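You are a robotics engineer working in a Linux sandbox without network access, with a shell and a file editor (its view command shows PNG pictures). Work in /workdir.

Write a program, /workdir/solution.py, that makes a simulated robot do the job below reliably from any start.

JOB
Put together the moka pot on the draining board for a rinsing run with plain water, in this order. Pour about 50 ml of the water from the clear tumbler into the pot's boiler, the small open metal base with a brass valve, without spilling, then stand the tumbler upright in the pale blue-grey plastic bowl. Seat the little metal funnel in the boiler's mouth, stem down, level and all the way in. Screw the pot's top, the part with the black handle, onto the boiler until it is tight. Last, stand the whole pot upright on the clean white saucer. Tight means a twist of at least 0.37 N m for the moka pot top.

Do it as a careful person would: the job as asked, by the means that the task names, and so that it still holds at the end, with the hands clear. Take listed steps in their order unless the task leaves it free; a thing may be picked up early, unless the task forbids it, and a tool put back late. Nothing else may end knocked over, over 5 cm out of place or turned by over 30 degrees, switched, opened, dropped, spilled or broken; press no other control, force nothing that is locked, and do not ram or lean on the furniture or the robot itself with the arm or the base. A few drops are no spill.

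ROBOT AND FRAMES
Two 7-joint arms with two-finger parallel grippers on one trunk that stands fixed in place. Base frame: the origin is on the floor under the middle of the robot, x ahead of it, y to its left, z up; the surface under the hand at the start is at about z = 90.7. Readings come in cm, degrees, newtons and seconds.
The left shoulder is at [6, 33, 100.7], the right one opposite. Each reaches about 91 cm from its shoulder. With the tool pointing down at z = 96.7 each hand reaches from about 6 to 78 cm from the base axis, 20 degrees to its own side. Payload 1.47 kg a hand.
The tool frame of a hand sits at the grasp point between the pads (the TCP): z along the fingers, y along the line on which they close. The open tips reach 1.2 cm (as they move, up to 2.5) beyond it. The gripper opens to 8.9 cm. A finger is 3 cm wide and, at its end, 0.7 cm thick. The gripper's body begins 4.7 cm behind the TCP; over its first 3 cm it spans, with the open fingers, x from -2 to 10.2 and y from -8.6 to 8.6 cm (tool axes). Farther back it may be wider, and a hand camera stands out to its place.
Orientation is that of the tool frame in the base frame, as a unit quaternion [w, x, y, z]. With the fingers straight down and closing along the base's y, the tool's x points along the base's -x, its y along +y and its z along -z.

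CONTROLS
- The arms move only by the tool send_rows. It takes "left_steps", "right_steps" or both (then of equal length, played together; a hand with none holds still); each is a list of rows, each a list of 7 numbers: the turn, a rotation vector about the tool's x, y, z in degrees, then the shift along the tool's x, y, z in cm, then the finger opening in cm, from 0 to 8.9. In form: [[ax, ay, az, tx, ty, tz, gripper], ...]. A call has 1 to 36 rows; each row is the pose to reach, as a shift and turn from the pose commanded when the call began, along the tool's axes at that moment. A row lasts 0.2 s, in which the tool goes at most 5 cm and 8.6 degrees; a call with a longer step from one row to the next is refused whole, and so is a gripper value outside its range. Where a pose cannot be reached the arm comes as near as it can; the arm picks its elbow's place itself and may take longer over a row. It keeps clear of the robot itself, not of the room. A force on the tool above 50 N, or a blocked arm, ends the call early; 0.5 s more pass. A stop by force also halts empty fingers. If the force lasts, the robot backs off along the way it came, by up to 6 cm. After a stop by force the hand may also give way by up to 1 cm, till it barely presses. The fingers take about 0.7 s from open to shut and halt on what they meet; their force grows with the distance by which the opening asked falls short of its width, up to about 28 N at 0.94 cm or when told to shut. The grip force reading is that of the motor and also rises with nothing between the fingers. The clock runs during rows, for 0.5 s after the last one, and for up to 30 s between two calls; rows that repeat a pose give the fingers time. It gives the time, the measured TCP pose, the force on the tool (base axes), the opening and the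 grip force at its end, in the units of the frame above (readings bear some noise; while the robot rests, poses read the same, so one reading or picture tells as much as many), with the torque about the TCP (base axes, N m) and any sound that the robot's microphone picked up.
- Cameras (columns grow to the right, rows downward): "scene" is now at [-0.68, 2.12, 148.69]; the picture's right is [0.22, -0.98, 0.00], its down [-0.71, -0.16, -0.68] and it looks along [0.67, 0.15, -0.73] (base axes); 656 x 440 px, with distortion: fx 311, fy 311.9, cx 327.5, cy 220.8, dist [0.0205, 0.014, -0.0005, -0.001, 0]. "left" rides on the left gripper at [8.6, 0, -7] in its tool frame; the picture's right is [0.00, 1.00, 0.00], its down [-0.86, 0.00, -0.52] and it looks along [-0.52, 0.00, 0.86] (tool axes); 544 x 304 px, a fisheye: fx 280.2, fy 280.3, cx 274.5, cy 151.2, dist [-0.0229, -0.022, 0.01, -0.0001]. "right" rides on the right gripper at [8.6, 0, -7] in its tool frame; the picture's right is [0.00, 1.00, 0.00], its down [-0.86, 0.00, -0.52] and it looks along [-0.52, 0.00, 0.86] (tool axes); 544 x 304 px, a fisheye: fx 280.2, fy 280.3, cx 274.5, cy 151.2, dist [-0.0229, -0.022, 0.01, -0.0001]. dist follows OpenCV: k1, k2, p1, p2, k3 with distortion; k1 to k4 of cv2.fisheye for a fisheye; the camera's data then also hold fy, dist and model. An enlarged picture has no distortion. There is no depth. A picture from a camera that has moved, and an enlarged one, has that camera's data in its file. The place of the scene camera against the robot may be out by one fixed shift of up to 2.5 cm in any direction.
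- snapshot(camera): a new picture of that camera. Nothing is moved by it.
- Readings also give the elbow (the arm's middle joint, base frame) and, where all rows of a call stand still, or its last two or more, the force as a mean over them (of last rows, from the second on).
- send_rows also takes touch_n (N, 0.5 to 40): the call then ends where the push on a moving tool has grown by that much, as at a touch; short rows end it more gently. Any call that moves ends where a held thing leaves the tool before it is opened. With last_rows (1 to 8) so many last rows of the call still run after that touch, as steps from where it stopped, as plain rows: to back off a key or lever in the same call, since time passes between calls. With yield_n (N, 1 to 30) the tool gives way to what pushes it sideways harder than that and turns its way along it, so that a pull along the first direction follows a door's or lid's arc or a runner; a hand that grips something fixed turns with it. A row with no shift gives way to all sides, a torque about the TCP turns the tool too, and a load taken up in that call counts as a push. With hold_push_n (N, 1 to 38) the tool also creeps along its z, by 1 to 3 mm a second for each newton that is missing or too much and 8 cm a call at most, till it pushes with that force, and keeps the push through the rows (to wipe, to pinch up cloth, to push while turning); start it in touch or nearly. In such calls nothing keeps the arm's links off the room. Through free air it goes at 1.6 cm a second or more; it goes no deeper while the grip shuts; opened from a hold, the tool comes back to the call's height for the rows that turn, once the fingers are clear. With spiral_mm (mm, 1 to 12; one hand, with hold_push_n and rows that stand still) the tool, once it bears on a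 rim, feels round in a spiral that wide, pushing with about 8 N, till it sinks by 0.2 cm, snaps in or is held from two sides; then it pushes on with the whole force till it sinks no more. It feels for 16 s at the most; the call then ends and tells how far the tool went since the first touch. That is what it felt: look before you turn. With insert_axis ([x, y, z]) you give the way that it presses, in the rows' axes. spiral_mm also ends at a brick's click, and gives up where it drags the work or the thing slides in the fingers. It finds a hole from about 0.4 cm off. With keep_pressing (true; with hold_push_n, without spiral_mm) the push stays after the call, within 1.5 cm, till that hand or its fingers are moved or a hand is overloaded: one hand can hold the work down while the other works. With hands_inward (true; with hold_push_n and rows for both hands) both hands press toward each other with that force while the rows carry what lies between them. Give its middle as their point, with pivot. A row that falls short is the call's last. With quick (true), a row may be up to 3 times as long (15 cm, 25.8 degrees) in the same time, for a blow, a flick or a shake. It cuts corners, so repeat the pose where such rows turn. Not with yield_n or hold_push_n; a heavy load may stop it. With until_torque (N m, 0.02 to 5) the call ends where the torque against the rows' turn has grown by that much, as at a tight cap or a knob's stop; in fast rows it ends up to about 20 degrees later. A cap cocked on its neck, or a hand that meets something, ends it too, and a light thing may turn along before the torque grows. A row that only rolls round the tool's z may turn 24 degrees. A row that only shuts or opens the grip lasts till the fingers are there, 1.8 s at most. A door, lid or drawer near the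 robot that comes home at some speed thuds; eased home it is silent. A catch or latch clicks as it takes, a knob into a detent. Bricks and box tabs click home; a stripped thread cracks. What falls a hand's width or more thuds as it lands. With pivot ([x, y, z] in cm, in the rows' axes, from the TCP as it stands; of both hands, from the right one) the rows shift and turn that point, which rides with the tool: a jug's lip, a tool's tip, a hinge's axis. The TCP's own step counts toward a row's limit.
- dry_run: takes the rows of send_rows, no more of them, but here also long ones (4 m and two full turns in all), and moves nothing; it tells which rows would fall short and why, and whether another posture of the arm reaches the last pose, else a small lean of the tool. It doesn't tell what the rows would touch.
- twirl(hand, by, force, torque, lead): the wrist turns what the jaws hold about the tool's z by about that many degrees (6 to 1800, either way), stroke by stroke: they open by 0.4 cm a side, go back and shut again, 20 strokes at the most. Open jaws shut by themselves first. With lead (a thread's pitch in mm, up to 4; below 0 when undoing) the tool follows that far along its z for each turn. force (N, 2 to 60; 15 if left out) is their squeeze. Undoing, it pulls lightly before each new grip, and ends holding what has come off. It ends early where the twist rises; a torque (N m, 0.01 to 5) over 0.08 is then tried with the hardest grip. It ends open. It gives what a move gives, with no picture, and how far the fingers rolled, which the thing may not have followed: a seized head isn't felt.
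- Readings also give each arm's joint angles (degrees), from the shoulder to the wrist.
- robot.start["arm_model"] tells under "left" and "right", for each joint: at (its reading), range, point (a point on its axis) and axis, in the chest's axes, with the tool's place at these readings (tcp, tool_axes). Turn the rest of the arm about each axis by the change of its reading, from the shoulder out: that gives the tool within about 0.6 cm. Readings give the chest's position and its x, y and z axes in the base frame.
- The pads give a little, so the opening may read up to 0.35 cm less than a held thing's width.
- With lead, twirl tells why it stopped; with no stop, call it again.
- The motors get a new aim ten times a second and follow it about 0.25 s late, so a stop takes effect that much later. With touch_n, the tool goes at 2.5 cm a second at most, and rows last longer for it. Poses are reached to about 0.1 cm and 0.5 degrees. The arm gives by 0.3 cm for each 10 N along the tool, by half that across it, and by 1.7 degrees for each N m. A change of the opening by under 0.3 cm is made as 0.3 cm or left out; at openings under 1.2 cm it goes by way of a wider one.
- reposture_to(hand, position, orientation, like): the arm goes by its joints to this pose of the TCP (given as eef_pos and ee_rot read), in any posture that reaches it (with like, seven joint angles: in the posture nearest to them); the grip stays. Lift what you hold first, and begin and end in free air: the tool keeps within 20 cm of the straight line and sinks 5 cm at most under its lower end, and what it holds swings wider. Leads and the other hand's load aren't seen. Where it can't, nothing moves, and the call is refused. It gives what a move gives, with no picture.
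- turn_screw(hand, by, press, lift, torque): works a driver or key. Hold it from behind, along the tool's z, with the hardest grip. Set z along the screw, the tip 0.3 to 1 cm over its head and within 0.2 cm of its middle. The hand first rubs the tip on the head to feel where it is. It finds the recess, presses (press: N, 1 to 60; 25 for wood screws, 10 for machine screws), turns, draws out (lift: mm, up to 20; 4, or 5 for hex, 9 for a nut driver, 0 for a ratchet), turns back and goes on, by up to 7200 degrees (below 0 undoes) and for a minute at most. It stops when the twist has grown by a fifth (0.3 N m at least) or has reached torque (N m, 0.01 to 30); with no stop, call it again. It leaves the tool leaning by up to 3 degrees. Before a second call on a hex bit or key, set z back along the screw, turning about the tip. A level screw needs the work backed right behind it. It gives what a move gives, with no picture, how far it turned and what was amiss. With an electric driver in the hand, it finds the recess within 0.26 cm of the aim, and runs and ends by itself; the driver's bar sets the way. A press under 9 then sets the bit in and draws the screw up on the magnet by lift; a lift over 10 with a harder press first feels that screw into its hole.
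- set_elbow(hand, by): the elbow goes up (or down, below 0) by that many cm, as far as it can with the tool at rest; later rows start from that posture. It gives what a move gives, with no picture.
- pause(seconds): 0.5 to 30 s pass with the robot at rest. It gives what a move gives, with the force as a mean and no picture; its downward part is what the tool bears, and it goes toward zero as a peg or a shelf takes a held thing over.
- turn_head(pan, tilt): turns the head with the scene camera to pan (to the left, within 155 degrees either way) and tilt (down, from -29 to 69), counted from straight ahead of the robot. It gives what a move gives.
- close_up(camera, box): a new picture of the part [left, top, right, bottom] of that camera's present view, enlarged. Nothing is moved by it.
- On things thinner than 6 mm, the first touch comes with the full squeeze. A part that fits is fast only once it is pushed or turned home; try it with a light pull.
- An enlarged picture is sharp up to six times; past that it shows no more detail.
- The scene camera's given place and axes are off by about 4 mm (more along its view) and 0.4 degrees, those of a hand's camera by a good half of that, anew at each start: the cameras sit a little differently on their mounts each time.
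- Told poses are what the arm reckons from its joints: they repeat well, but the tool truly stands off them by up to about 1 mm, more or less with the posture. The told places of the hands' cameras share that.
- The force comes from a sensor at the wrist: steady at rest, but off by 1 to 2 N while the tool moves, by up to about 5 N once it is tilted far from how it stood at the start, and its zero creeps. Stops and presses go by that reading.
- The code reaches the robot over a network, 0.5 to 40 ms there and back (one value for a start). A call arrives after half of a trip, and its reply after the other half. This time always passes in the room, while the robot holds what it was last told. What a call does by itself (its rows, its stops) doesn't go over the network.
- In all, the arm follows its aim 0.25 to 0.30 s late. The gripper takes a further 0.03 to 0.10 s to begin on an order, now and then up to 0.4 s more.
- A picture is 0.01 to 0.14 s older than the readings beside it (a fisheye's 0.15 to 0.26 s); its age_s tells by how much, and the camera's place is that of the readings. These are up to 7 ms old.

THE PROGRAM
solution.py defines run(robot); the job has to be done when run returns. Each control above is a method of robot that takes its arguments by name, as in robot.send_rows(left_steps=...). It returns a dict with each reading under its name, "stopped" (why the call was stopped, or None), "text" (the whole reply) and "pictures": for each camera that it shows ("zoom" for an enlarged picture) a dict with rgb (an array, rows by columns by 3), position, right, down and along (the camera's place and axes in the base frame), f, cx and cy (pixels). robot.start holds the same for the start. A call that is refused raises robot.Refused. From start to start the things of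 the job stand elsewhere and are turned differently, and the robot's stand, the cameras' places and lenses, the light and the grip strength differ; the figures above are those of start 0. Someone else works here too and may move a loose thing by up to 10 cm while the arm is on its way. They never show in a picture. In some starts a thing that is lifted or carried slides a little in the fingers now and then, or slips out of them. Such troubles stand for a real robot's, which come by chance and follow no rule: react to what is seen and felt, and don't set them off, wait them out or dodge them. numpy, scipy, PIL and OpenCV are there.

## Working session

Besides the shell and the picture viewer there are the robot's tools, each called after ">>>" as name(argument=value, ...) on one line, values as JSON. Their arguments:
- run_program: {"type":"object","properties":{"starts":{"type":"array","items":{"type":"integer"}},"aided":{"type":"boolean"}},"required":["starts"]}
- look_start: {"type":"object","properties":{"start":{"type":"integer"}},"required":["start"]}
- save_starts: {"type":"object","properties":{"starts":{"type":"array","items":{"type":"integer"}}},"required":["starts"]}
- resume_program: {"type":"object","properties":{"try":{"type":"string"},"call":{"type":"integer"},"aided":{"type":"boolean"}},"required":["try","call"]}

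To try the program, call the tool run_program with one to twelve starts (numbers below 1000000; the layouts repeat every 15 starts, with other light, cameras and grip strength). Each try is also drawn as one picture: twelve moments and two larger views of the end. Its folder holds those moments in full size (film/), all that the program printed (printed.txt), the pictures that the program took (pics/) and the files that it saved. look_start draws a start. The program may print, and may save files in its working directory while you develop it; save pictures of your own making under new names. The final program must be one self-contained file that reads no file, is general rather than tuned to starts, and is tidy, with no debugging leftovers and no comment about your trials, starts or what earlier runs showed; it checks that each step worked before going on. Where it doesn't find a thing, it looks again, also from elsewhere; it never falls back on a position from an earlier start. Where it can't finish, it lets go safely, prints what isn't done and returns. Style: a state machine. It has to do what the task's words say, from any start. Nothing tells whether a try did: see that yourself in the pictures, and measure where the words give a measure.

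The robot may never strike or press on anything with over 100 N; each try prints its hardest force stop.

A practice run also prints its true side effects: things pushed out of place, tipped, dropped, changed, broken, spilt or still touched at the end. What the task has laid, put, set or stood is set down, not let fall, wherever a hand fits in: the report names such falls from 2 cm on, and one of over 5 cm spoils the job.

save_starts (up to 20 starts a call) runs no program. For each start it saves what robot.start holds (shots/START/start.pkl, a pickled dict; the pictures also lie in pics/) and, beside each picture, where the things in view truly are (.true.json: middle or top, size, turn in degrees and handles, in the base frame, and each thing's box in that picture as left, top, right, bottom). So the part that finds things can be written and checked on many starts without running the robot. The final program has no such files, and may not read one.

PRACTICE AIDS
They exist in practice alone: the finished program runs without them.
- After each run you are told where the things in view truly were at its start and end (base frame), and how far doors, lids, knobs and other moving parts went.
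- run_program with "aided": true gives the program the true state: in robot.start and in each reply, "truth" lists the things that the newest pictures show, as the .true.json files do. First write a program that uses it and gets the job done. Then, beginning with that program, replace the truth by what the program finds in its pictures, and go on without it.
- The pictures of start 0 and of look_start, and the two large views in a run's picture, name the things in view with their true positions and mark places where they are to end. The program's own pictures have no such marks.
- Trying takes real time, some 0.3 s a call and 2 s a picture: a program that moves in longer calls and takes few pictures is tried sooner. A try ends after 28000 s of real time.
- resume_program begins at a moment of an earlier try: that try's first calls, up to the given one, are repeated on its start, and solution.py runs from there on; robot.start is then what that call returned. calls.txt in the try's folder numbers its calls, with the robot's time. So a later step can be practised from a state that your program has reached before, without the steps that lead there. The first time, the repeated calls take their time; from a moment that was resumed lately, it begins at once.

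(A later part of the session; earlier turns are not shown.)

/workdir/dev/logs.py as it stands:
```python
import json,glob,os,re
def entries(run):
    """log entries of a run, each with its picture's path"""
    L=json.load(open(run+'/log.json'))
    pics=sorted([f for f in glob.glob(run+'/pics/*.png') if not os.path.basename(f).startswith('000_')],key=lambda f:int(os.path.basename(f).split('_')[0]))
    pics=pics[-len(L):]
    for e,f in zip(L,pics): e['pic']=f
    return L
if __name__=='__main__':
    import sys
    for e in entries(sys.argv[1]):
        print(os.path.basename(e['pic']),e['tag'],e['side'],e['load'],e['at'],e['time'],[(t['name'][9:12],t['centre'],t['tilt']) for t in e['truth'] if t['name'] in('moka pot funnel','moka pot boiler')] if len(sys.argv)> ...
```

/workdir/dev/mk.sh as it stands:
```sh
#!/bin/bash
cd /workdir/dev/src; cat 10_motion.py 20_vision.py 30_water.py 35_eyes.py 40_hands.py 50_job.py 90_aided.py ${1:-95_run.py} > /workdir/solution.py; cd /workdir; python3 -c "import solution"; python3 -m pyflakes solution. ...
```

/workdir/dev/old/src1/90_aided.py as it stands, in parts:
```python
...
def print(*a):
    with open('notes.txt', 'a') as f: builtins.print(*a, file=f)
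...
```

View /workdir/runs/051_start101/film.png

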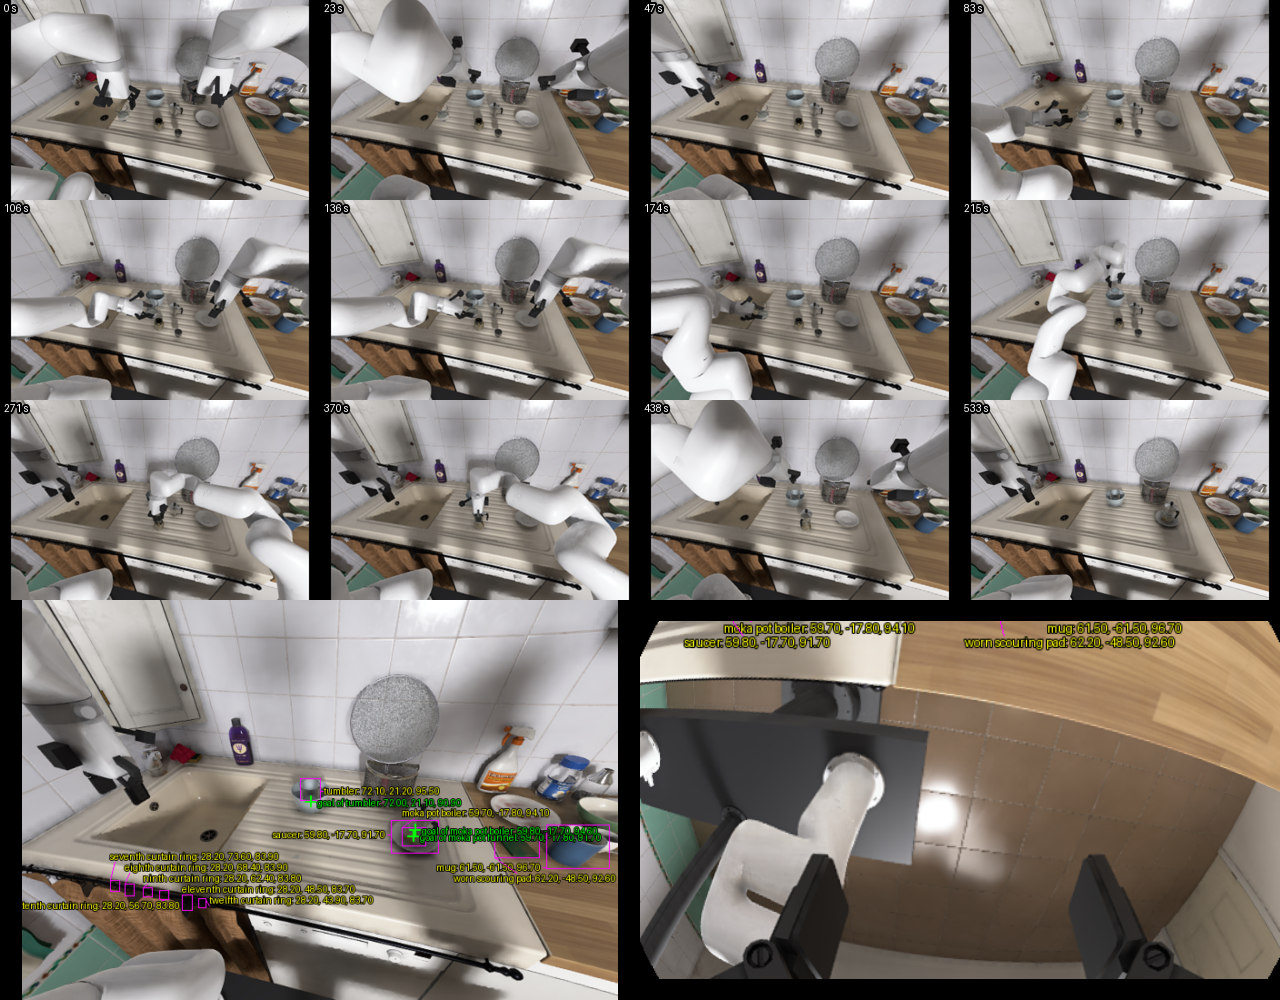

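```bash
cd /workdir; python3 - <<'P'
import json,sys
sys.path.insert(0,'dev')
from logs import entries
import os
for r,side,lo,hi in (('051_start101','right',308,322),('051_start108','right',232,243),('051_start104','left',60,74)):
    print(r)
    for l in open('runs/%s/calls.jsonl'%r):
        d=json.loads(l)
        if lo<=d['n']<=hi and side+'_eef_pos' in d: print('  ',d['n'],d['c'],d['time_s'],d[side+'_eef_pos'],d[side+'_opening'],d[side+'_grip_force'],d[side+'_contact_force'],(d['stopped'] or '')[:50])
    for e in entries('runs/'+r):
        if lo<=e['n']<=hi and e['kind']=='snapshot': print('     ',os.path.basename(e['pic']),e['n'],e['tag'],[(t['name'][9:],t['centre'],t['tilt']) for t in e['truth'] or [] if t['name'] in('moka pot top','moka pot boiler','moka pot lid')])
P
grep -h -B1 -A3 "left the tool" runs/03[5-7]*/notes.txt runs/040*/notes.txt | grep "!\|TROUBLE" | cut -c1-100
```

```text
051_start101
   309 send_rows 404.9 [48.18, 13.07, 103.15] 6.96 27.9 [0.0, -0.1, -2.7] 
   310 send_rows 405.6 [48.26, 13.08, 103.95] 6.96 27.5 [0.2, 0.0, -2.7] 
   312 pause 407.1 [48.27, 13.08, 103.95] 6.96 28.0 [0.2, -0.1, -2.6] 
   313 pause 408.6 [48.27, 13.08, 103.95] 6.96 27.5 [0.2, -0.1, -2.7] 
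   314 send_rows 409.8 [48.27, 13.08, 103.95] 6.96 27.0 [0.2, -0.1, -2.7] 
   315 set_elbow 410.6 [48.27, 13.08, 103.95] 6.96 28.0 [0.2, 0.0, -2.7] 
   316 send_rows 416.0 [47.37, 6.76, 109.96] 0.0 22.0 [-0.2, -0.5, 0.0] stopped in row 25 (right hand): the held thing lef
   320 send_rows 417.4 [47.35, 6.78, 109.96] 1.99 0.0 [0.1, -0.2, 0.2] 
   321 send_rows 418.9 [47.36, 6.77, 116.94] 1.99 0.0 [0.0, 0.0, 0.2] 
   322 send_rows 422.8 [29.98, -50.06, 122.02] 1.99 0.0 [0.1, -0.1, 0.0] 
   ! 94.70 send_rows stopped in row 21 (right hand): the held thing left the tool; the commanded pos
TROUBLE in topple the funnel slipped out of the fingers
   ! 296.30 send_rows stopped in row 5 (right hand): the held thing left the tool; the commanded pos
TROUBLE the top slipped out of the fingersTraceback (most recent call last):
  File "<stdin>", line 11, in <module>
KeyError: 'tilt'
```

```bash
cd /workdir; python3 - <<'P'
import json,sys
sys.path.insert(0,'dev')
from logs import entries
import os
for r,side,lo,hi in (('051_start101','right',316,319),('051_start108','right',232,243),('051_start104','left',60,74)):
    print(r)
    for l in open('runs/%s/calls.jsonl'%r):
        d=json.loads(l)
        if lo<=d['n']<=hi and side+'_eef_pos' in d: print('  ',d['n'],d['c'],d['time_s'],d[side+'_eef_pos'],d[side+'_opening'],d[side+'_grip_force'],d[side+'_contact_force'],(d['stopped'] or '')[:50])
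    for e in entries('runs/'+r):
        if lo<=e['n']<=hi and e['kind']=='snapshot': print('     ',os.path.basename(e['pic']),e['n'],e['tag'],[(t['name'][9:],t['centre'],t.get('tilt')) for t in e['truth'] or [] if t['name'] in('moka pot top','moka pot boiler','moka pot lid')])
P
```

```text
051_start101
   316 send_rows 416.0 [47.37, 6.76, 109.96] 0.0 22.0 [-0.2, -0.5, 0.0] stopped in row 25 (right hand): the held thing lef
      359_left.png 317 trouble [('boiler', [48.3, 8.3, 93.3], 0), ('lid', [48.3, 8.4, 102.8], None), ('top', [47.2, 8.8, 98.6], 0)]
      360_right.png 318 trouble [('boiler', [48.3, 8.3, 93.3], 0), ('lid', [48.3, 8.4, 102.8], None), ('top', [47.2, 8.8, 98.6], 0)]
      361_scene.png 319 trouble [('boiler', [48.3, 8.3, 93.3], 0), ('lid', [48.3, 8.4, 102.8], None), ('top', [47.2, 8.8, 98.6], 0)]
051_start108
   232 send_rows 294.9 [56.03, 0.85, 98.2] 6.97 27.8 [-0.1, 0.5, -1.6] 
   233 send_rows 295.7 [56.03, 0.97, 98.14] 6.97 27.4 [-0.2, 0.4, -1.6] 
   235 send_rows 297.5 [55.89, 1.01, 102.54] 1.84 27.2 [0.2, 0.4, -0.1] stopped in row 6 (right hand): the held thing left
   239 send_rows 299.0 [55.88, 1.02, 102.54] 3.83 0.0 [-0.2, 0.6, -0.1] 
   240 send_rows 300.6 [55.86, 1.04, 109.54] 3.83 0.1 [0.0, 0.5, -0.1] 
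   241 set_elbow 301.4 [55.86, 1.04, 109.52] 3.83 0.1 [-0.1, 0.6, 0.0] 
   242 send_rows 305.2 [29.97, -50.06, 122.05] 3.83 0.1 [-0.1, 0.5, 0.1] 
   243 send_rows 306.0 [30.08, -49.96, 122.05] 3.83 0.0 [-0.4, 0.5, 0.1] 
      266_right.png 234 lifted [('boiler', [42.4, 5.6, 93.3], 0), ('lid', [56.0, 1.0, 99.8], None), ('top', [56.1, -0.3, 95.5], 0)]
      268_left.png 236 trouble [('boiler', [42.4, 5.6, 93.3], 0), ('lid', [55.3, 1.2, 98.7], None), ('top', [53.9, 0.1, 94.7], 18)]
      269_right.png 237 trouble [('boiler', [42.4, 5.6, 93.3], 0), ('lid', [55.3, 1.2, 98.7], None), ('top', [53.9, 0.1, 94.7], 18)]
      270_scene.png 238 trouble [('boiler', [42.4, 5.6, 93.3], 0), ('lid', [55.3, 1.2, 98.7], None), ('top', [53.9, 0.1, 94.7], 18)]
051_start104
   60 send_rows 79.9 [50.44, -14.25, 101.79] 7.14 0.0 [0.3, 0.1, -0.2] 
   61 pause 80.9 [50.43, -14.24, 101.76] 7.14 0.1 [0.0, 0.1, 0.0] 
   63 send_rows 83.3 [50.43, -14.36, 97.33] 7.14 0.0 [0.3, 0.1, 0.0] 
   64 send_rows 84.0 [50.44, -14.24, 97.31] 7.14 0.1 [-0.2, 0.0, -0.2] 
   66 send_rows 85.6 [50.41, -14.24, 97.19] 5.24 24.8 [0.0, -0.1, -0.3] 
   67 send_rows 86.9 [50.44, -14.22, 98.74] 5.24 25.0 [0.0, 0.3, -1.0] 
   69 set_elbow 88.0 [50.42, -14.24, 98.73] 5.24 24.6 [0.0, 0.0, -1.0] 
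   70 send_rows 90.4 [45.86, -1.11, 101.4] 4.29 0.2 [0.1, 0.1, -0.4] stopped in row 10 (left hand): the held thing left
   74 send_rows 91.8 [45.87, -1.1, 101.42] 6.27 0.1 [0.0, -0.3, -0.4] 
      074_left.png 62 confirm boiler [('boiler', [50.2, -14.3, 93.4], 0), ('lid', [61.0, -6.6, 98.3], None), ('top', [61.0, -7.9, 94.0], 0)]
      078_left.png 65 at grasp [('boiler', [50.2, -14.3, 93.4], 0), ('top', [61.0, -7.9, 94.0], 0), ('lid', [61.0, -6.6, 98.3], None)]
      081_left.png 68 lifted [('boiler', [50.3, -14.2, 94.9], 0), ('lid', [61.0, -6.6, 98.3], None), ('top', [61.0, -7.9, 94.0], 0)]
      085_left.png 71 trouble [('boiler', [48.1, -6.3, 93.3], 0), ('lid', [61.0, -6.6, 98.3], None), ('top', [61.0, -7.9, 94.0], 0)]
      086_right.png 72 trouble [('boiler', [48.1, -6.3, 93.3], 0), ('lid', [61.0, -6.6, 98.3], None), ('top', [61.0, -7.9, 94.0], 0)]
      087_scene.png 73 trouble [('boiler', [48.1, -6.3, 93.3], 0), ('lid', [61.0, -6.6, 98.3], None), ('top', [61.0, -7.9, 94.0], 0)]
```

```bash
cd /workdir/dev; cat src/x2.py src/x3.py; sed -n 290,360p src/20_vision.py; grep -n "== take_top" ../runs/051_start10[239]/notes.txt ../runs/051_start11[01]/notes.txt
```

```text
def run(robot):
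    job, _ = resumed(robot); arm = job.right
    def state():
        T = {t['name']: t for t in job.link('snapshot', camera='right')['truth']}
        return [(k[9:12], T[k]['centre'], T[k]['tilt']) for k in ('moka pot funnel', 'moka pot boiler') if k in T]
    print(state())
    arm.grip(3.4)
    foot = on_board([42.0, 5.4]); psi = arm.pose.psi
    flange = Pose(foot + 8.15 * UP, psi)
    arm.move(flange.shifted(3.5 * UP), stride=2.0)
    print(arm.feel(flange.shifted(-0.6 * UP), 0.1, 4.0) - 0.6, state())
    for push in (3.0, 6.0):
        here = arm.pose
        arm.follow([here.shifted(r * heading(40 * k)) for k, r in enumerate(np.linspace(0.05, 0.25, 36))], hold_push_n=push)
        print(push, arm.pose.at - flange.at, state())
    job.draw_back(arm)
    print(state())


def topple(job, name, rng):
    arm = job.handy(name)
    job.take(arm, name)
    foot = job.free_spot(name, (rng.uniform(40, 58), rng.uniform(-15, 15)), lambda m: job.placement(arm, arm.load, m.foot), 7.0 if name == 'top' else 5.0)
    psi = job.placement(arm, arm.load, foot).psi
    if name == 'top':
        for _ in range(300):
            psi = arm.outward(foot) + rng.uniform(-90, 90)
            tilted = Pose(foot + 4.2 * UP, psi, 64.0)
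            if arm.reaches(tilted) and clearance([tilted, job.backed_off(tilted)], arm.balls(WIDE), job.besides()) > 0.5: break
        pose = tilted.shifted(8 * UP)
        job.travel(arm, replace(pose, pitch=0.0)); arm.move(pose, stride=1.5)
        arm.feel(tilted, 0.3, 3.0)
        job.let_go(arm, foot); job.draw_back(arm)
        return
    pose = arm.load.standing(foot + 1.5 * UP, psi)
    job.travel(arm, pose)
    arm.move(Pose.of(pose.at, spin(15 * heading(rng.uniform(0, 360))) @ pose.axes, psi), stride=1.5)
    job.let_go(arm, foot)
    arm.move(pose.shifted(12 * UP), stride=2.0)


def run(robot):
    try: go(robot)
    except Exception as e:
        import traceback; print(traceback.format_exc()[-500:])


def go(robot):
    job = STATE['job'] = Job(robot)
    job.look_round(); job.calibrate()
    rng = np.random.default_rng(int(abs(robot.start['left_eef_pos'][0] * 1000)))
    for name in ('funnel', 'top', 'funnel', 'top'):
        def test(s): s.stand_up(name); s.study(s.handy(name), name); note('UP', name, len(s.troubles))
        Job.test = test
        try: topple(job, name, rng)
        except Trouble as e: note('TROUBLE in topple', e)
        job.step, job.troubles, job.looks = 'test', [Lost()], 0
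        note('TOPPLED', name, STATE['n'])
        job.run('recover')
    height: float
    rings: list
    sides: list
    dark: Ring

    def edges(self):
        """Points on its edges with their tangents and signs; its own x points down."""
        points, normals, signs = visible(self.rings, 14, -heading(0))
        parts = [(points, np.cross(UP, normals), signs)]
        for low, high in np.reshape(self.sides, (-1, 2, 2)):
            count = max(2, round(np.linalg.norm(high - low) / 0.7))
            for way in (-1, 1):
                line = np.linspace([0, way * low[0], low[1]], [0, way * high[0], high[1]], count)
                parts.append((line, np.gradient(line, axis=0), np.zeros(count)))
        return (np.concatenate(part) for part in zip(*parts))

    def placed(self, trials):
        """The feet and the transposed axes for rows of x, y (of a point in its body) and its axis's heading."""
        turned = (spin(trials[:, 2:] * UP) @ spin([0.0, self.tilt, 0.0])).transpose(0, 2, 1)
        return on_board((trials[:, :2] - 4.0 * turned[:, 2, :2]).T).T + self.height * UP, turned


UPPER = (0.1, 1.0)
RESTS = {
    'funnel': Rest(62.0, 0.31,
                   [Ring('rise', 1.96, 5.1), Ring('edge', 2.29, 5.1), Ring('edge', 2.04, 3.05, facing=UPPER)],
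                   [(0.3, 0.2, 0.3, 1.6), (2.04, 3.1, 2.04, 4.6)], Ring('dark', 0.9, 5.1)),
    'top': Rest(84.0, 2.75, [Ring('edge', *size, facing=UPPER) for size in ((3.6, 7.0), (2.76, 0.0), (2.78, 1.3))],
                [(2.76, 0.1, 2.76, 1.2), (2.55, 1.8, 3.55, 6.7), (3.2, 7.15, 1.0, 8.1), (0.55, 8.7, 0.95, 10.0)],
                Ring('dark', 0.3, 9.5)),
}


def find_lying(pictures, name, low, high):
    """The likeliest way in which a thing lies on its side between two corners of the board, and its score."""
    rest, random = RESTS[name], np.random.default_rng(0)
    points, tangents, signs = rest.edges()
    around = Ring('dark', 0.5 * SIZE[name][1] + 2.0, 0.0).points(10)[0][:, ::-1] + 0.6 * SIZE[name][1] * UP
    patch, weights = np.vstack([rest.dark.points(5)[0], around]), np.repeat([0.06, -0.05], [5, 10])
    lights = [brightness(picture.rgb) for picture in pictures]
    darks = [np.nan_to_num(np.clip((np.nanmedian(light) - light - 0.3) / 0.5, 0, 1)) for light in lights]

    def rate(trials):
        scores = np.zeros(len(trials))
        for picture, dark in zip(pictures, darks):
            slopes = picture.slopes(max(1.0, blur * picture.focal[0] / (picture.eye - on_board(low))[2]))
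            for part in np.array_split(np.arange(len(trials)), math.ceil(len(trials) / 10000)):
                feet, turned = rest.placed(trials[part])
                pixels = picture.pixels(feet[:, None] + patch @ turned).astype(np.float32)
                scores[part] += cv2.remap(dark, pixels, None, cv2.INTER_LINEAR) @ weights
                scores[part] += 0.7 * agreement(picture, slopes, feet[:, None] + points @ turned,
                                                tangents @ turned, signs).mean(1)
        return scores / len(pictures)

    trials = random.uniform([*low, -180], [*high, 180], (int(6000 + 50 * np.prod(high - low)), 3))
    for blur in (0.33, 0.22, 0.13, 0.07, 0.04):
        trials = trials[np.argsort(-rate(trials))[:2500]]
        # What fits as well on both sides is a rib or the edge of the board.
        scores = rate(trials) - np.clip(np.minimum(rate(trials + [0, 5, 0]), rate(trials - [0, 5, 0])), 0, 1)
        kept = trials[np.argsort(-scores)[:400]]
        trials = np.repeat(kept, 12, axis=0) + blur * random.normal(size=(4800, 3)) * [0.7, 0.7, 15.0]
    (foot,), (turned,) = rest.placed(kept[:1])
    thing = Thing(name, foot, None, turned[2])
    if name == 'top':
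        rolls = np.array([-162, -126, -90, -54, 54, 90, 126, 162])
        handles = foot + np.array([[radius * heading(roll) + height * UP for radius, height in HANDLE]
                                   for roll in rolls]) @ turned
        light = sum(np.nan_to_num(brightness(picture.colours(handles)), nan=5.0).sum(1) for picture in pictures)
        thing.handle = wrap(kept[0, 2] + rolls[light.argmin()])
    return scores.max(), thing
../runs/051_start102/notes.txt:90:== take_top 275.40 call 213
../runs/051_start103/notes.txt:90:== take_top 273.10 call 210
../runs/051_start109/notes.txt:90:== take_top 265.00 call 201
../runs/051_start110/notes.txt:90:== take_top 276.10 call 216
../runs/051_start111/notes.txt:90:== take_top 260.50 call 207
```

```bash
cd /workdir/dev; sed "s/for name in ('funnel', 'top', 'funnel', 'top'):/for name in ('top', 'top', 'top'):/" src/x3.py > src/x7.py; bash mk.sh x7.py
```

```text
(no output)
```

>>> run_program(starts=[102,103,110], aided=true)

```text
start 102: the program did not end by itself; ended at 9545 s after 12479 calls; force stops 0; side effects: moka top tipped; picture: runs/052_start102/film.png
truly, at the start (base frame, cm): tumbler middle [42.2, 30.9, 95.0], turned -177.0 degrees; moka pot boiler middle [51.5, 8.3, 93.3], turned -118.0 degrees; moka pot funnel middle [49.4, -4.1, 93.1], turned -114.0 degrees; moka boiler top [51.6, 8.3, 90.9], turned -118.0 degrees; saucer middle [53.2, -25.6, 91.7], turned 41.0 degrees; moka pot lid middle [58.2, -6.9, 98.3], turned to -0.0 degrees (shut 0.0, open 110.0); moka pot top middle [58.2, -8.2, 94.1], turned -90.0 degrees; thirteenth curtain ring middle [28.2, 33.8, 83.7], slid to -0.0 (shut 0.0, open 55.2)
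truly, at the end (base frame, cm): tumbler middle [42.2, 30.9, 95.0], turned -177.0 degrees; moka pot boiler middle [51.5, 8.3, 93.3], turned -118.0 degrees; moka pot funnel middle [49.4, -4.1, 93.1], turned -114.0 degrees; moka boiler top [51.6, 8.3, 90.9], turned -118.0 degrees; saucer middle [53.2, -25.6, 91.7], turned 41.0 degrees; moka pot lid middle [40.2, 16.9, 94.0], turned to -0.0 degrees (shut 0.0, open 110.0); moka pot top middle [44.5, 16.6, 94.8], turned -71.0 degrees; tenth curtain ring middle [28.2, 51.7, 83.8], slid to -0.0 (shut 0.0, open 39.7); ninth curtain ring middle [28.2, 57.4, 83.8], slid to 0.0 (shut 0.0, open 34.8); small plastic bowl middle [69.5, 30.7, 94.1], turned -47.0 degrees; eighth curtain ring middle [28.2, 63.4, 83.9], slid to -0.0 (shut 0.0, open 29.5); seventh curtain ring middle [28.2, 68.6, 83.9], slid to -0.0 (shut 0.0, open 25.2)
truly, parts that move: moka pot lid turns from 0 (shut) to 110 (open) degrees: -0 at the start, -0 to 0.8 on the way, -0 at the end; thirteenth curtain ring slides from 0 (shut) to 552 (open) mm: -0 at the start, -0 to -0 on the way, -0 at the end; tenth curtain ring slides from 0 (shut) to 397 (open) mm: -0 at the start, -0 to -0 on the way, -0 at the end; eleventh curtain ring slides from 0 (shut) to 471 (open) mm: -0 at the start, -0 to -0 on the way, -0 at the end; ninth curtain ring slides from 0 (shut) to 348 (open) mm: 0 at the start, 0 to 0 on the way, 0 at the end; twelfth curtain ring slides from 0 (shut) to 509 (open) mm: 0 at the start, 0 to 0 on the way, 0 at the end; eighth curtain ring slides from 0 (shut) to 295 (open) mm: -0 at the start, -0 to -0 on the way, -0 at the end; seventh curtain ring slides from 0 (shut) to 252 (open) mm: -0 at the start, -0 to -0 on the way, -0 at the end

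start 103: the program did not end by itself; ended at 7997 s after 9440 calls; force stops 0; side effects: none; picture: runs/052_start103/film.png
truly, at the start (base frame, cm): tumbler middle [46.6, 25.6, 95.0], turned -89.0 degrees; moka pot boiler middle [38.3, -4.6, 93.3], turned -10.0 degrees; suds bowl top [61.9, 26.2, 90.8], turned -30.0 degrees; moka pot funnel middle [56.7, -3.3, 93.1], turned -118.0 degrees; moka boiler top [38.3, -4.6, 91.0], turned -10.0 degrees; saucer middle [54.3, -30.9, 91.8], turned -6.0 degrees; moka pot lid middle [52.6, -11.9, 98.3], turned to -0.0 degrees (shut 0.0, open 110.0); moka pot top middle [52.6, -13.2, 94.1], turned -90.0 degrees; small plastic bowl middle [61.9, 26.2, 94.1], turned -30.0 degrees; thirteenth curtain ring middle [23.2, 28.8, 83.7], slid to -0.0 (shut 0.0, open 55.2)
truly, at the end (base frame, cm): tumbler middle [46.6, 25.6, 95.0], turned -89.0 degrees; moka pot boiler middle [38.3, -4.6, 93.3], turned -10.0 degrees; moka pot funnel middle [56.7, -3.3, 93.1], turned -118.0 degrees; moka boiler top [38.3, -4.6, 91.0], turned -10.0 degrees; saucer middle [54.3, -30.9, 91.8], turned -6.0 degrees; ninth curtain ring middle [23.2, 52.4, 83.8], slid to 0.0 (shut 0.0, open 34.8); tenth curtain ring middle [23.2, 46.7, 83.8], slid to -0.0 (shut 0.0, open 39.7); eighth curtain ring middle [23.2, 58.4, 83.9], slid to -0.0 (shut 0.0, open 29.5); eleventh curtain ring middle [23.2, 38.5, 83.7], slid to -0.0 (shut 0.0, open 47.1); worn scouring pad middle [57.2, -58.5, 92.6]; mug middle [56.5, -71.5, 96.7], turned -55.0 degrees; twelfth curtain ring middle [23.2, 33.9, 83.7], slid to 0.0 (shut 0.0, open 50.9); thirteenth curtain ring middle [23.2, 28.8, 83.7], slid to -0.0 (shut 0.0, open 55.2)
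truly, parts that move: moka pot lid turns from 0 (shut) to 110 (open) degrees: -0 at the start, -0 to -0 on the way, -0 at the end; thirteenth curtain ring slides from 0 (shut) to 552 (open) mm: -0 at the start, -0 to -0 on the way, -0 at the end; ninth curtain ring slides from 0 (shut) to 348 (open) mm: 0 at the start, 0 to 0 on the way, 0 at the end; tenth curtain ring slides from 0 (shut) to 397 (open) mm: -0 at the start, -0 to -0 on the way, -0 at the end; eighth curtain ring slides from 0 (shut) to 295 (open) mm: -0 at the start, -0 to -0 on the way, -0 at the end; eleventh curtain ring slides from 0 (shut) to 471 (open) mm: -0 at the start, -0 to -0 on the way, -0 at the end; twelfth curtain ring slides from 0 (shut) to 509 (open) mm: 0 at the start, 0 to 0 on the way, 0 at the end; sixth curtain ring slides from 0 (shut) to 199 (open) mm: 0 at the start, 0 to 0 on the way, 0 at the end

start 110: the program ran to its end; ended at 485 s after 346 calls; force stops 0; side effects: none; picture: runs/052_start110/film.png
truly, at the start (base frame, cm): tumbler middle [56.9, 40.2, 94.9], turned -109.0 degrees; moka pot boiler middle [42.5, 10.6, 93.3], turned -14.0 degrees; moka pot funnel middle [43.1, 0.9, 93.1], turned 27.0 degrees; moka boiler top [42.5, 10.6, 90.9], turned -14.0 degrees; saucer middle [57.8, -20.0, 91.7], turned -139.0 degrees; moka pot lid middle [58.2, -1.9, 98.3], turned to -0.0 degrees (shut 0.0, open 110.0); moka pot top middle [58.2, -3.2, 94.1], turned -90.0 degrees; thirteenth curtain ring middle [28.1, 38.8, 83.7], slid to -0.0 (shut 0.0, open 55.2); twelfth curtain ring middle [28.1, 43.9, 83.7], slid to 0.0 (shut 0.0, open 50.9)
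truly, at the end (base frame, cm): tumbler middle [56.9, 40.2, 94.9], turned -109.0 degrees; moka pot boiler middle [42.5, 10.6, 93.3], turned -14.0 degrees; suds bowl top [68.7, 21.4, 90.9], turned 12.0 degrees; moka pot funnel middle [43.1, 0.9, 93.1], turned 27.0 degrees; moka boiler top [42.5, 10.6, 90.9], turned -14.0 degrees; saucer middle [57.8, -20.0, 91.7], turned -139.0 degrees; moka pot lid middle [43.3, -18.9, 98.4], turned to -0.0 degrees (shut 0.0, open 110.0); moka pot top middle [43.3, -17.7, 94.2], turned 92.0 degrees; eleventh curtain ring middle [28.1, 48.5, 83.7], slid to -0.0 (shut 0.0, open 47.1); twelfth curtain ring middle [28.1, 43.9, 83.7], slid to 0.0 (shut 0.0, open 50.9); tenth curtain ring middle [28.1, 56.7, 83.8], slid to -0.0 (shut 0.0, open 39.7); thirteenth curtain ring middle [28.1, 38.8, 83.7], slid to -0.0 (shut 0.0, open 55.2); dishwasher programme dial middle [29.7, -13.7, 72.9], turned to 0.0 degrees (shut 0.0, open 180.0); ninth curtain ring middle [28.1, 62.4, 83.8], slid to 0.0 (shut 0.0, open 34.8); worn scouring pad middle [62.2, -48.5, 92.6]; mesh basket middle [77.2, -15.8, 98.3], turned -90.0 degrees
truly, parts that move: moka pot lid turns from 0 (shut) to 110 (open) degrees: -0 at the start, -0 to -0 on the way, -0 at the end; thirteenth curtain ring slides from 0 (shut) to 552 (open) mm: -0 at the start, -0 to -0 on the way, -0 at the end; twelfth curtain ring slides from 0 (shut) to 509 (open) mm: 0 at the start, 0 to 0 on the way, 0 at the end; eleventh curtain ring slides from 0 (shut) to 471 (open) mm: -0 at the start, -0 to -0 on the way, -0 at the end; tenth curtain ring slides from 0 (shut) to 397 (open) mm: -0 at the start, -0 to -0 on the way, -0 at the end; ninth curtain ring slides from 0 (shut) to 348 (open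) mm: 0 at the start, 0 to 0 on the way, 0 at the end; eighth curtain ring slides from 0 (shut) to 295 (open) mm: -0 at the start, -0 to -0 on the way, -0 at the end; seventh curtain ring slides from 0 (shut) to 252 (open) mm: -0 at the start, -0 to -0 on the way, -0 at the end
```

```bash
cd /workdir/dev; for r in ../runs/052_*; do echo "-- $r"; cat $r/printed.txt; grep "TOPPLED\|TROUBLE\|^UP\|lying\|^lower\|   !\|SHIFT\|HAND lifted\|HAND hover" $r/notes.txt | cut -c1-110 | head -50; done
```

```text
-- ../runs/052_start102
HAND lifted top [0.12 0.04 -0.02] tilt 0 expected 0 w 6.96 t 86.80 call 63
TOPPLED top 71
lying top 0.53 [46.25 -15.90 93.44] 148.76 22.76
lying top 0.63 [46.50 -15.44 93.44] 152.35 98.35
lying top 0.63 [46.24 -15.53 93.44] 152.49 26.49
lying top 0.64 [46.43 -15.51 93.44] 153.42 99.42
lying top 0.64 [46.18 -15.64 93.44] 151.36 97.36
HAND lifted top [1.92 -0.24 -0.40] tilt 84 expected 84 w 7.20 t 187.10 call 126
HAND hover top [-0.12 0.06 -0.11] tilt 2 expected 0 w 7.20 t 205.00 call 137
lower top 0.14
UP top 1
HAND lifted top [-0.05 -0.09 0.03] tilt 0 expected 0 w 6.96 t 231.20 call 160
TOPPLED top 168
TROUBLE the right arm fell short
TROUBLE the right arm fell short
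TROUBLE the right arm fell short
TROUBLE the right arm fell short
TROUBLE the right arm fell short
TROUBLE the right arm fell short
TROUBLE the right arm fell short
TROUBLE 'test' is not in list
TROUBLE 'test' is not in list
TROUBLE 'test' is not in list
TROUBLE 'test' is not in list
TROUBLE 'test' is not in list
TROUBLE 'test' is not in list
TROUBLE 'test' is not in list
TROUBLE 'test' is not in list
TROUBLE 'test' is not in list
TROUBLE 'test' is not in list
TROUBLE 'test' is not in list
TROUBLE 'test' is not in list
TROUBLE 'test' is not in list
TROUBLE 'test' is not in list
TROUBLE 'test' is not in list
TROUBLE 'test' is not in list
TROUBLE 'test' is not in list
TROUBLE 'test' is not in list
TROUBLE 'test' is not in list
TROUBLE 'test' is not in list
TROUBLE 'test' is not in list
TROUBLE 'test' is not in list
TROUBLE 'test' is not in list
TROUBLE 'test' is not in list
TROUBLE 'test' is not in list
TROUBLE 'test' is not in list
TROUBLE 'test' is not in list
TROUBLE 'test' is not in list
TROUBLE 'test' is not in list
TROUBLE 'test' is not in list
-- ../runs/052_start103
HAND lifted top [0.22 0.00 0.06] tilt 0 expected 0 w 6.96 t 92.20 call 70
TOPPLED top 80
lying top 0.31 [52.69 12.38 93.23] -156.88 149.12
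lying top 0.61 [52.86 12.53 93.23] -159.98 146.02
lying top 0.58 [52.87 12.83 93.22] -159.35 146.65
HAND lifted top [1.31 -0.48 -2.48] tilt 80 expected 84 w 7.32 t 183.90 call 132
HAND hover top [-0.58 -0.03 -3.09] tilt 4 expected 0 w 7.32 t 205.90 call 145
lower top -0.63
UP top 1
HAND lifted top [-0.06 0.12 0.01] tilt 0 expected 0 w 6.96 t 245.20 call 179
TOPPLED top 190
lying top 0.47 [52.01 13.51 93.22] -99.24 98.76
lying top 0.53 [49.91 12.76 93.22] -97.36 100.64
lying top 0.59 [51.30 13.74 93.22] -99.62 -45.62
lying top 0.58 [51.20 13.68 93.22] -101.08 -47.08
TROUBLE the hand touched something on its way to the top
lying top 0.33 [50.05 16.53 93.20] -90.94 107.06
lying top 0.57 [49.91 12.34 93.23] -97.92 -43.92
lying top 0.57 [51.38 13.83 93.22] -102.49 -48.49
lying top 0.59 [51.23 13.80 93.22] -100.64 -46.64
HAND lifted top [1.67 0.53 -2.61] tilt 80 expected 84 w 7.32 t 406.40 call 296
HAND hover top [-0.11 -0.30 -3.24] tilt 10 expected 0 w 7.28 t 430.20 call 306
lower top -0.86
TROUBLE the top did not come to rest where it should
HAND hover top [-0.11 -0.23 -3.26] tilt 10 expected 0 w 7.16 t 445.40 call 320
lower top -0.81
TROUBLE the top did not come to rest where it should
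HAND hover top [-0.13 -0.23 -3.21] tilt 11 expected 0 w 7.16 t 462.90 call 337
lower top -0.83
TROUBLE the top did not come to rest where it should
HAND hover top [-0.09 -0.24 -3.23] tilt 11 expected 0 w 7.16 t 477.90 call 351
lower top -0.83
TROUBLE the top did not come to rest where it should
HAND hover top [-0.13 -0.25 -3.24] tilt 10 expected 0 w 7.16 t 493.80 call 366
lower top -0.81
TROUBLE the top did not come to rest where it should
HAND hover top [-0.11 -0.27 -3.23] tilt 10 expected 0 w 7.16 t 508.90 call 380
lower top -0.83
TROUBLE the top did not come to rest where it should
HAND hover top [-0.09 -0.31 -3.23] tilt 10 expected 0 w 7.16 t 521.60 call 391
lower top -0.81
TROUBLE 'test' is not in list
TROUBLE 'test' is not in list
TROUBLE 'test' is not in list
TROUBLE 'test' is not in list
TROUBLE 'test' is not in list
TROUBLE 'test' is not in list
TROUBLE 'test' is not in list
TROUBLE 'test' is not in list
TROUBLE 'test' is not in list
-- ../runs/052_start110
HAND lifted top [-0.01 -0.02 -0.05] tilt 0 expected 0 w 6.96 t 81.80 call 59
TOPPLED top 70
lying top 0.33 [61.75 3.66 93.29] 127.74 -106.26
lying top 0.60 [60.23 3.91 93.29] 127.56 -70.44
lying top 0.56 [60.86 4.46 93.29] 134.74 -63.26
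HAND lifted top [0.83 -0.88 -2.42] tilt 81 expected 84 w 7.28 t 181.00 call 125
HAND hover top [-1.06 -0.13 -3.02] tilt 6 expected 0 w 7.28 t 199.30 call 138
lower top -0.10
UP top 1
HAND lifted top [-0.22 0.01 0.01] tilt 0 expected 0 w 6.96 t 232.00 call 168
TOPPLED top 179
lying top 0.63 [56.03 13.48 93.22] -134.36 171.64
lying top 0.65 [55.54 13.38 93.22] -132.46 137.54
lying top 0.71 [55.55 13.23 93.22] -134.28 171.72
lying top 0.68 [55.59 13.24 93.22] -134.32 171.68
HAND lifted top [2.13 -0.37 -0.57] tilt 84 expected 84 w 7.24 t 312.60 call 228
HAND hover top [-0.02 0.14 -0.10] tilt 1 expected 0 w 7.24 t 329.20 call 238
lower top 0.04
UP top 1
HAND lifted top [-0.08 -0.05 -0.05] tilt 0 expected 0 w 6.96 t 369.00 call 269
TOPPLED top 278
lying top 0.47 [45.20 -15.75 93.44] 131.73 -174.27
lying top 0.60 [45.08 -16.41 93.44] 134.12 -63.88
lying top 0.59 [44.95 -15.96 93.44] 132.96 -65.04
HAND lifted top [1.05 -0.61 -2.44] tilt 81 expected 84 w 7.32 t 452.10 call 324
HAND hover top [-0.78 0.08 -3.05] tilt 4 expected 0 w 7.32 t 469.40 call 335
lower top -0.45
UP top 1
```

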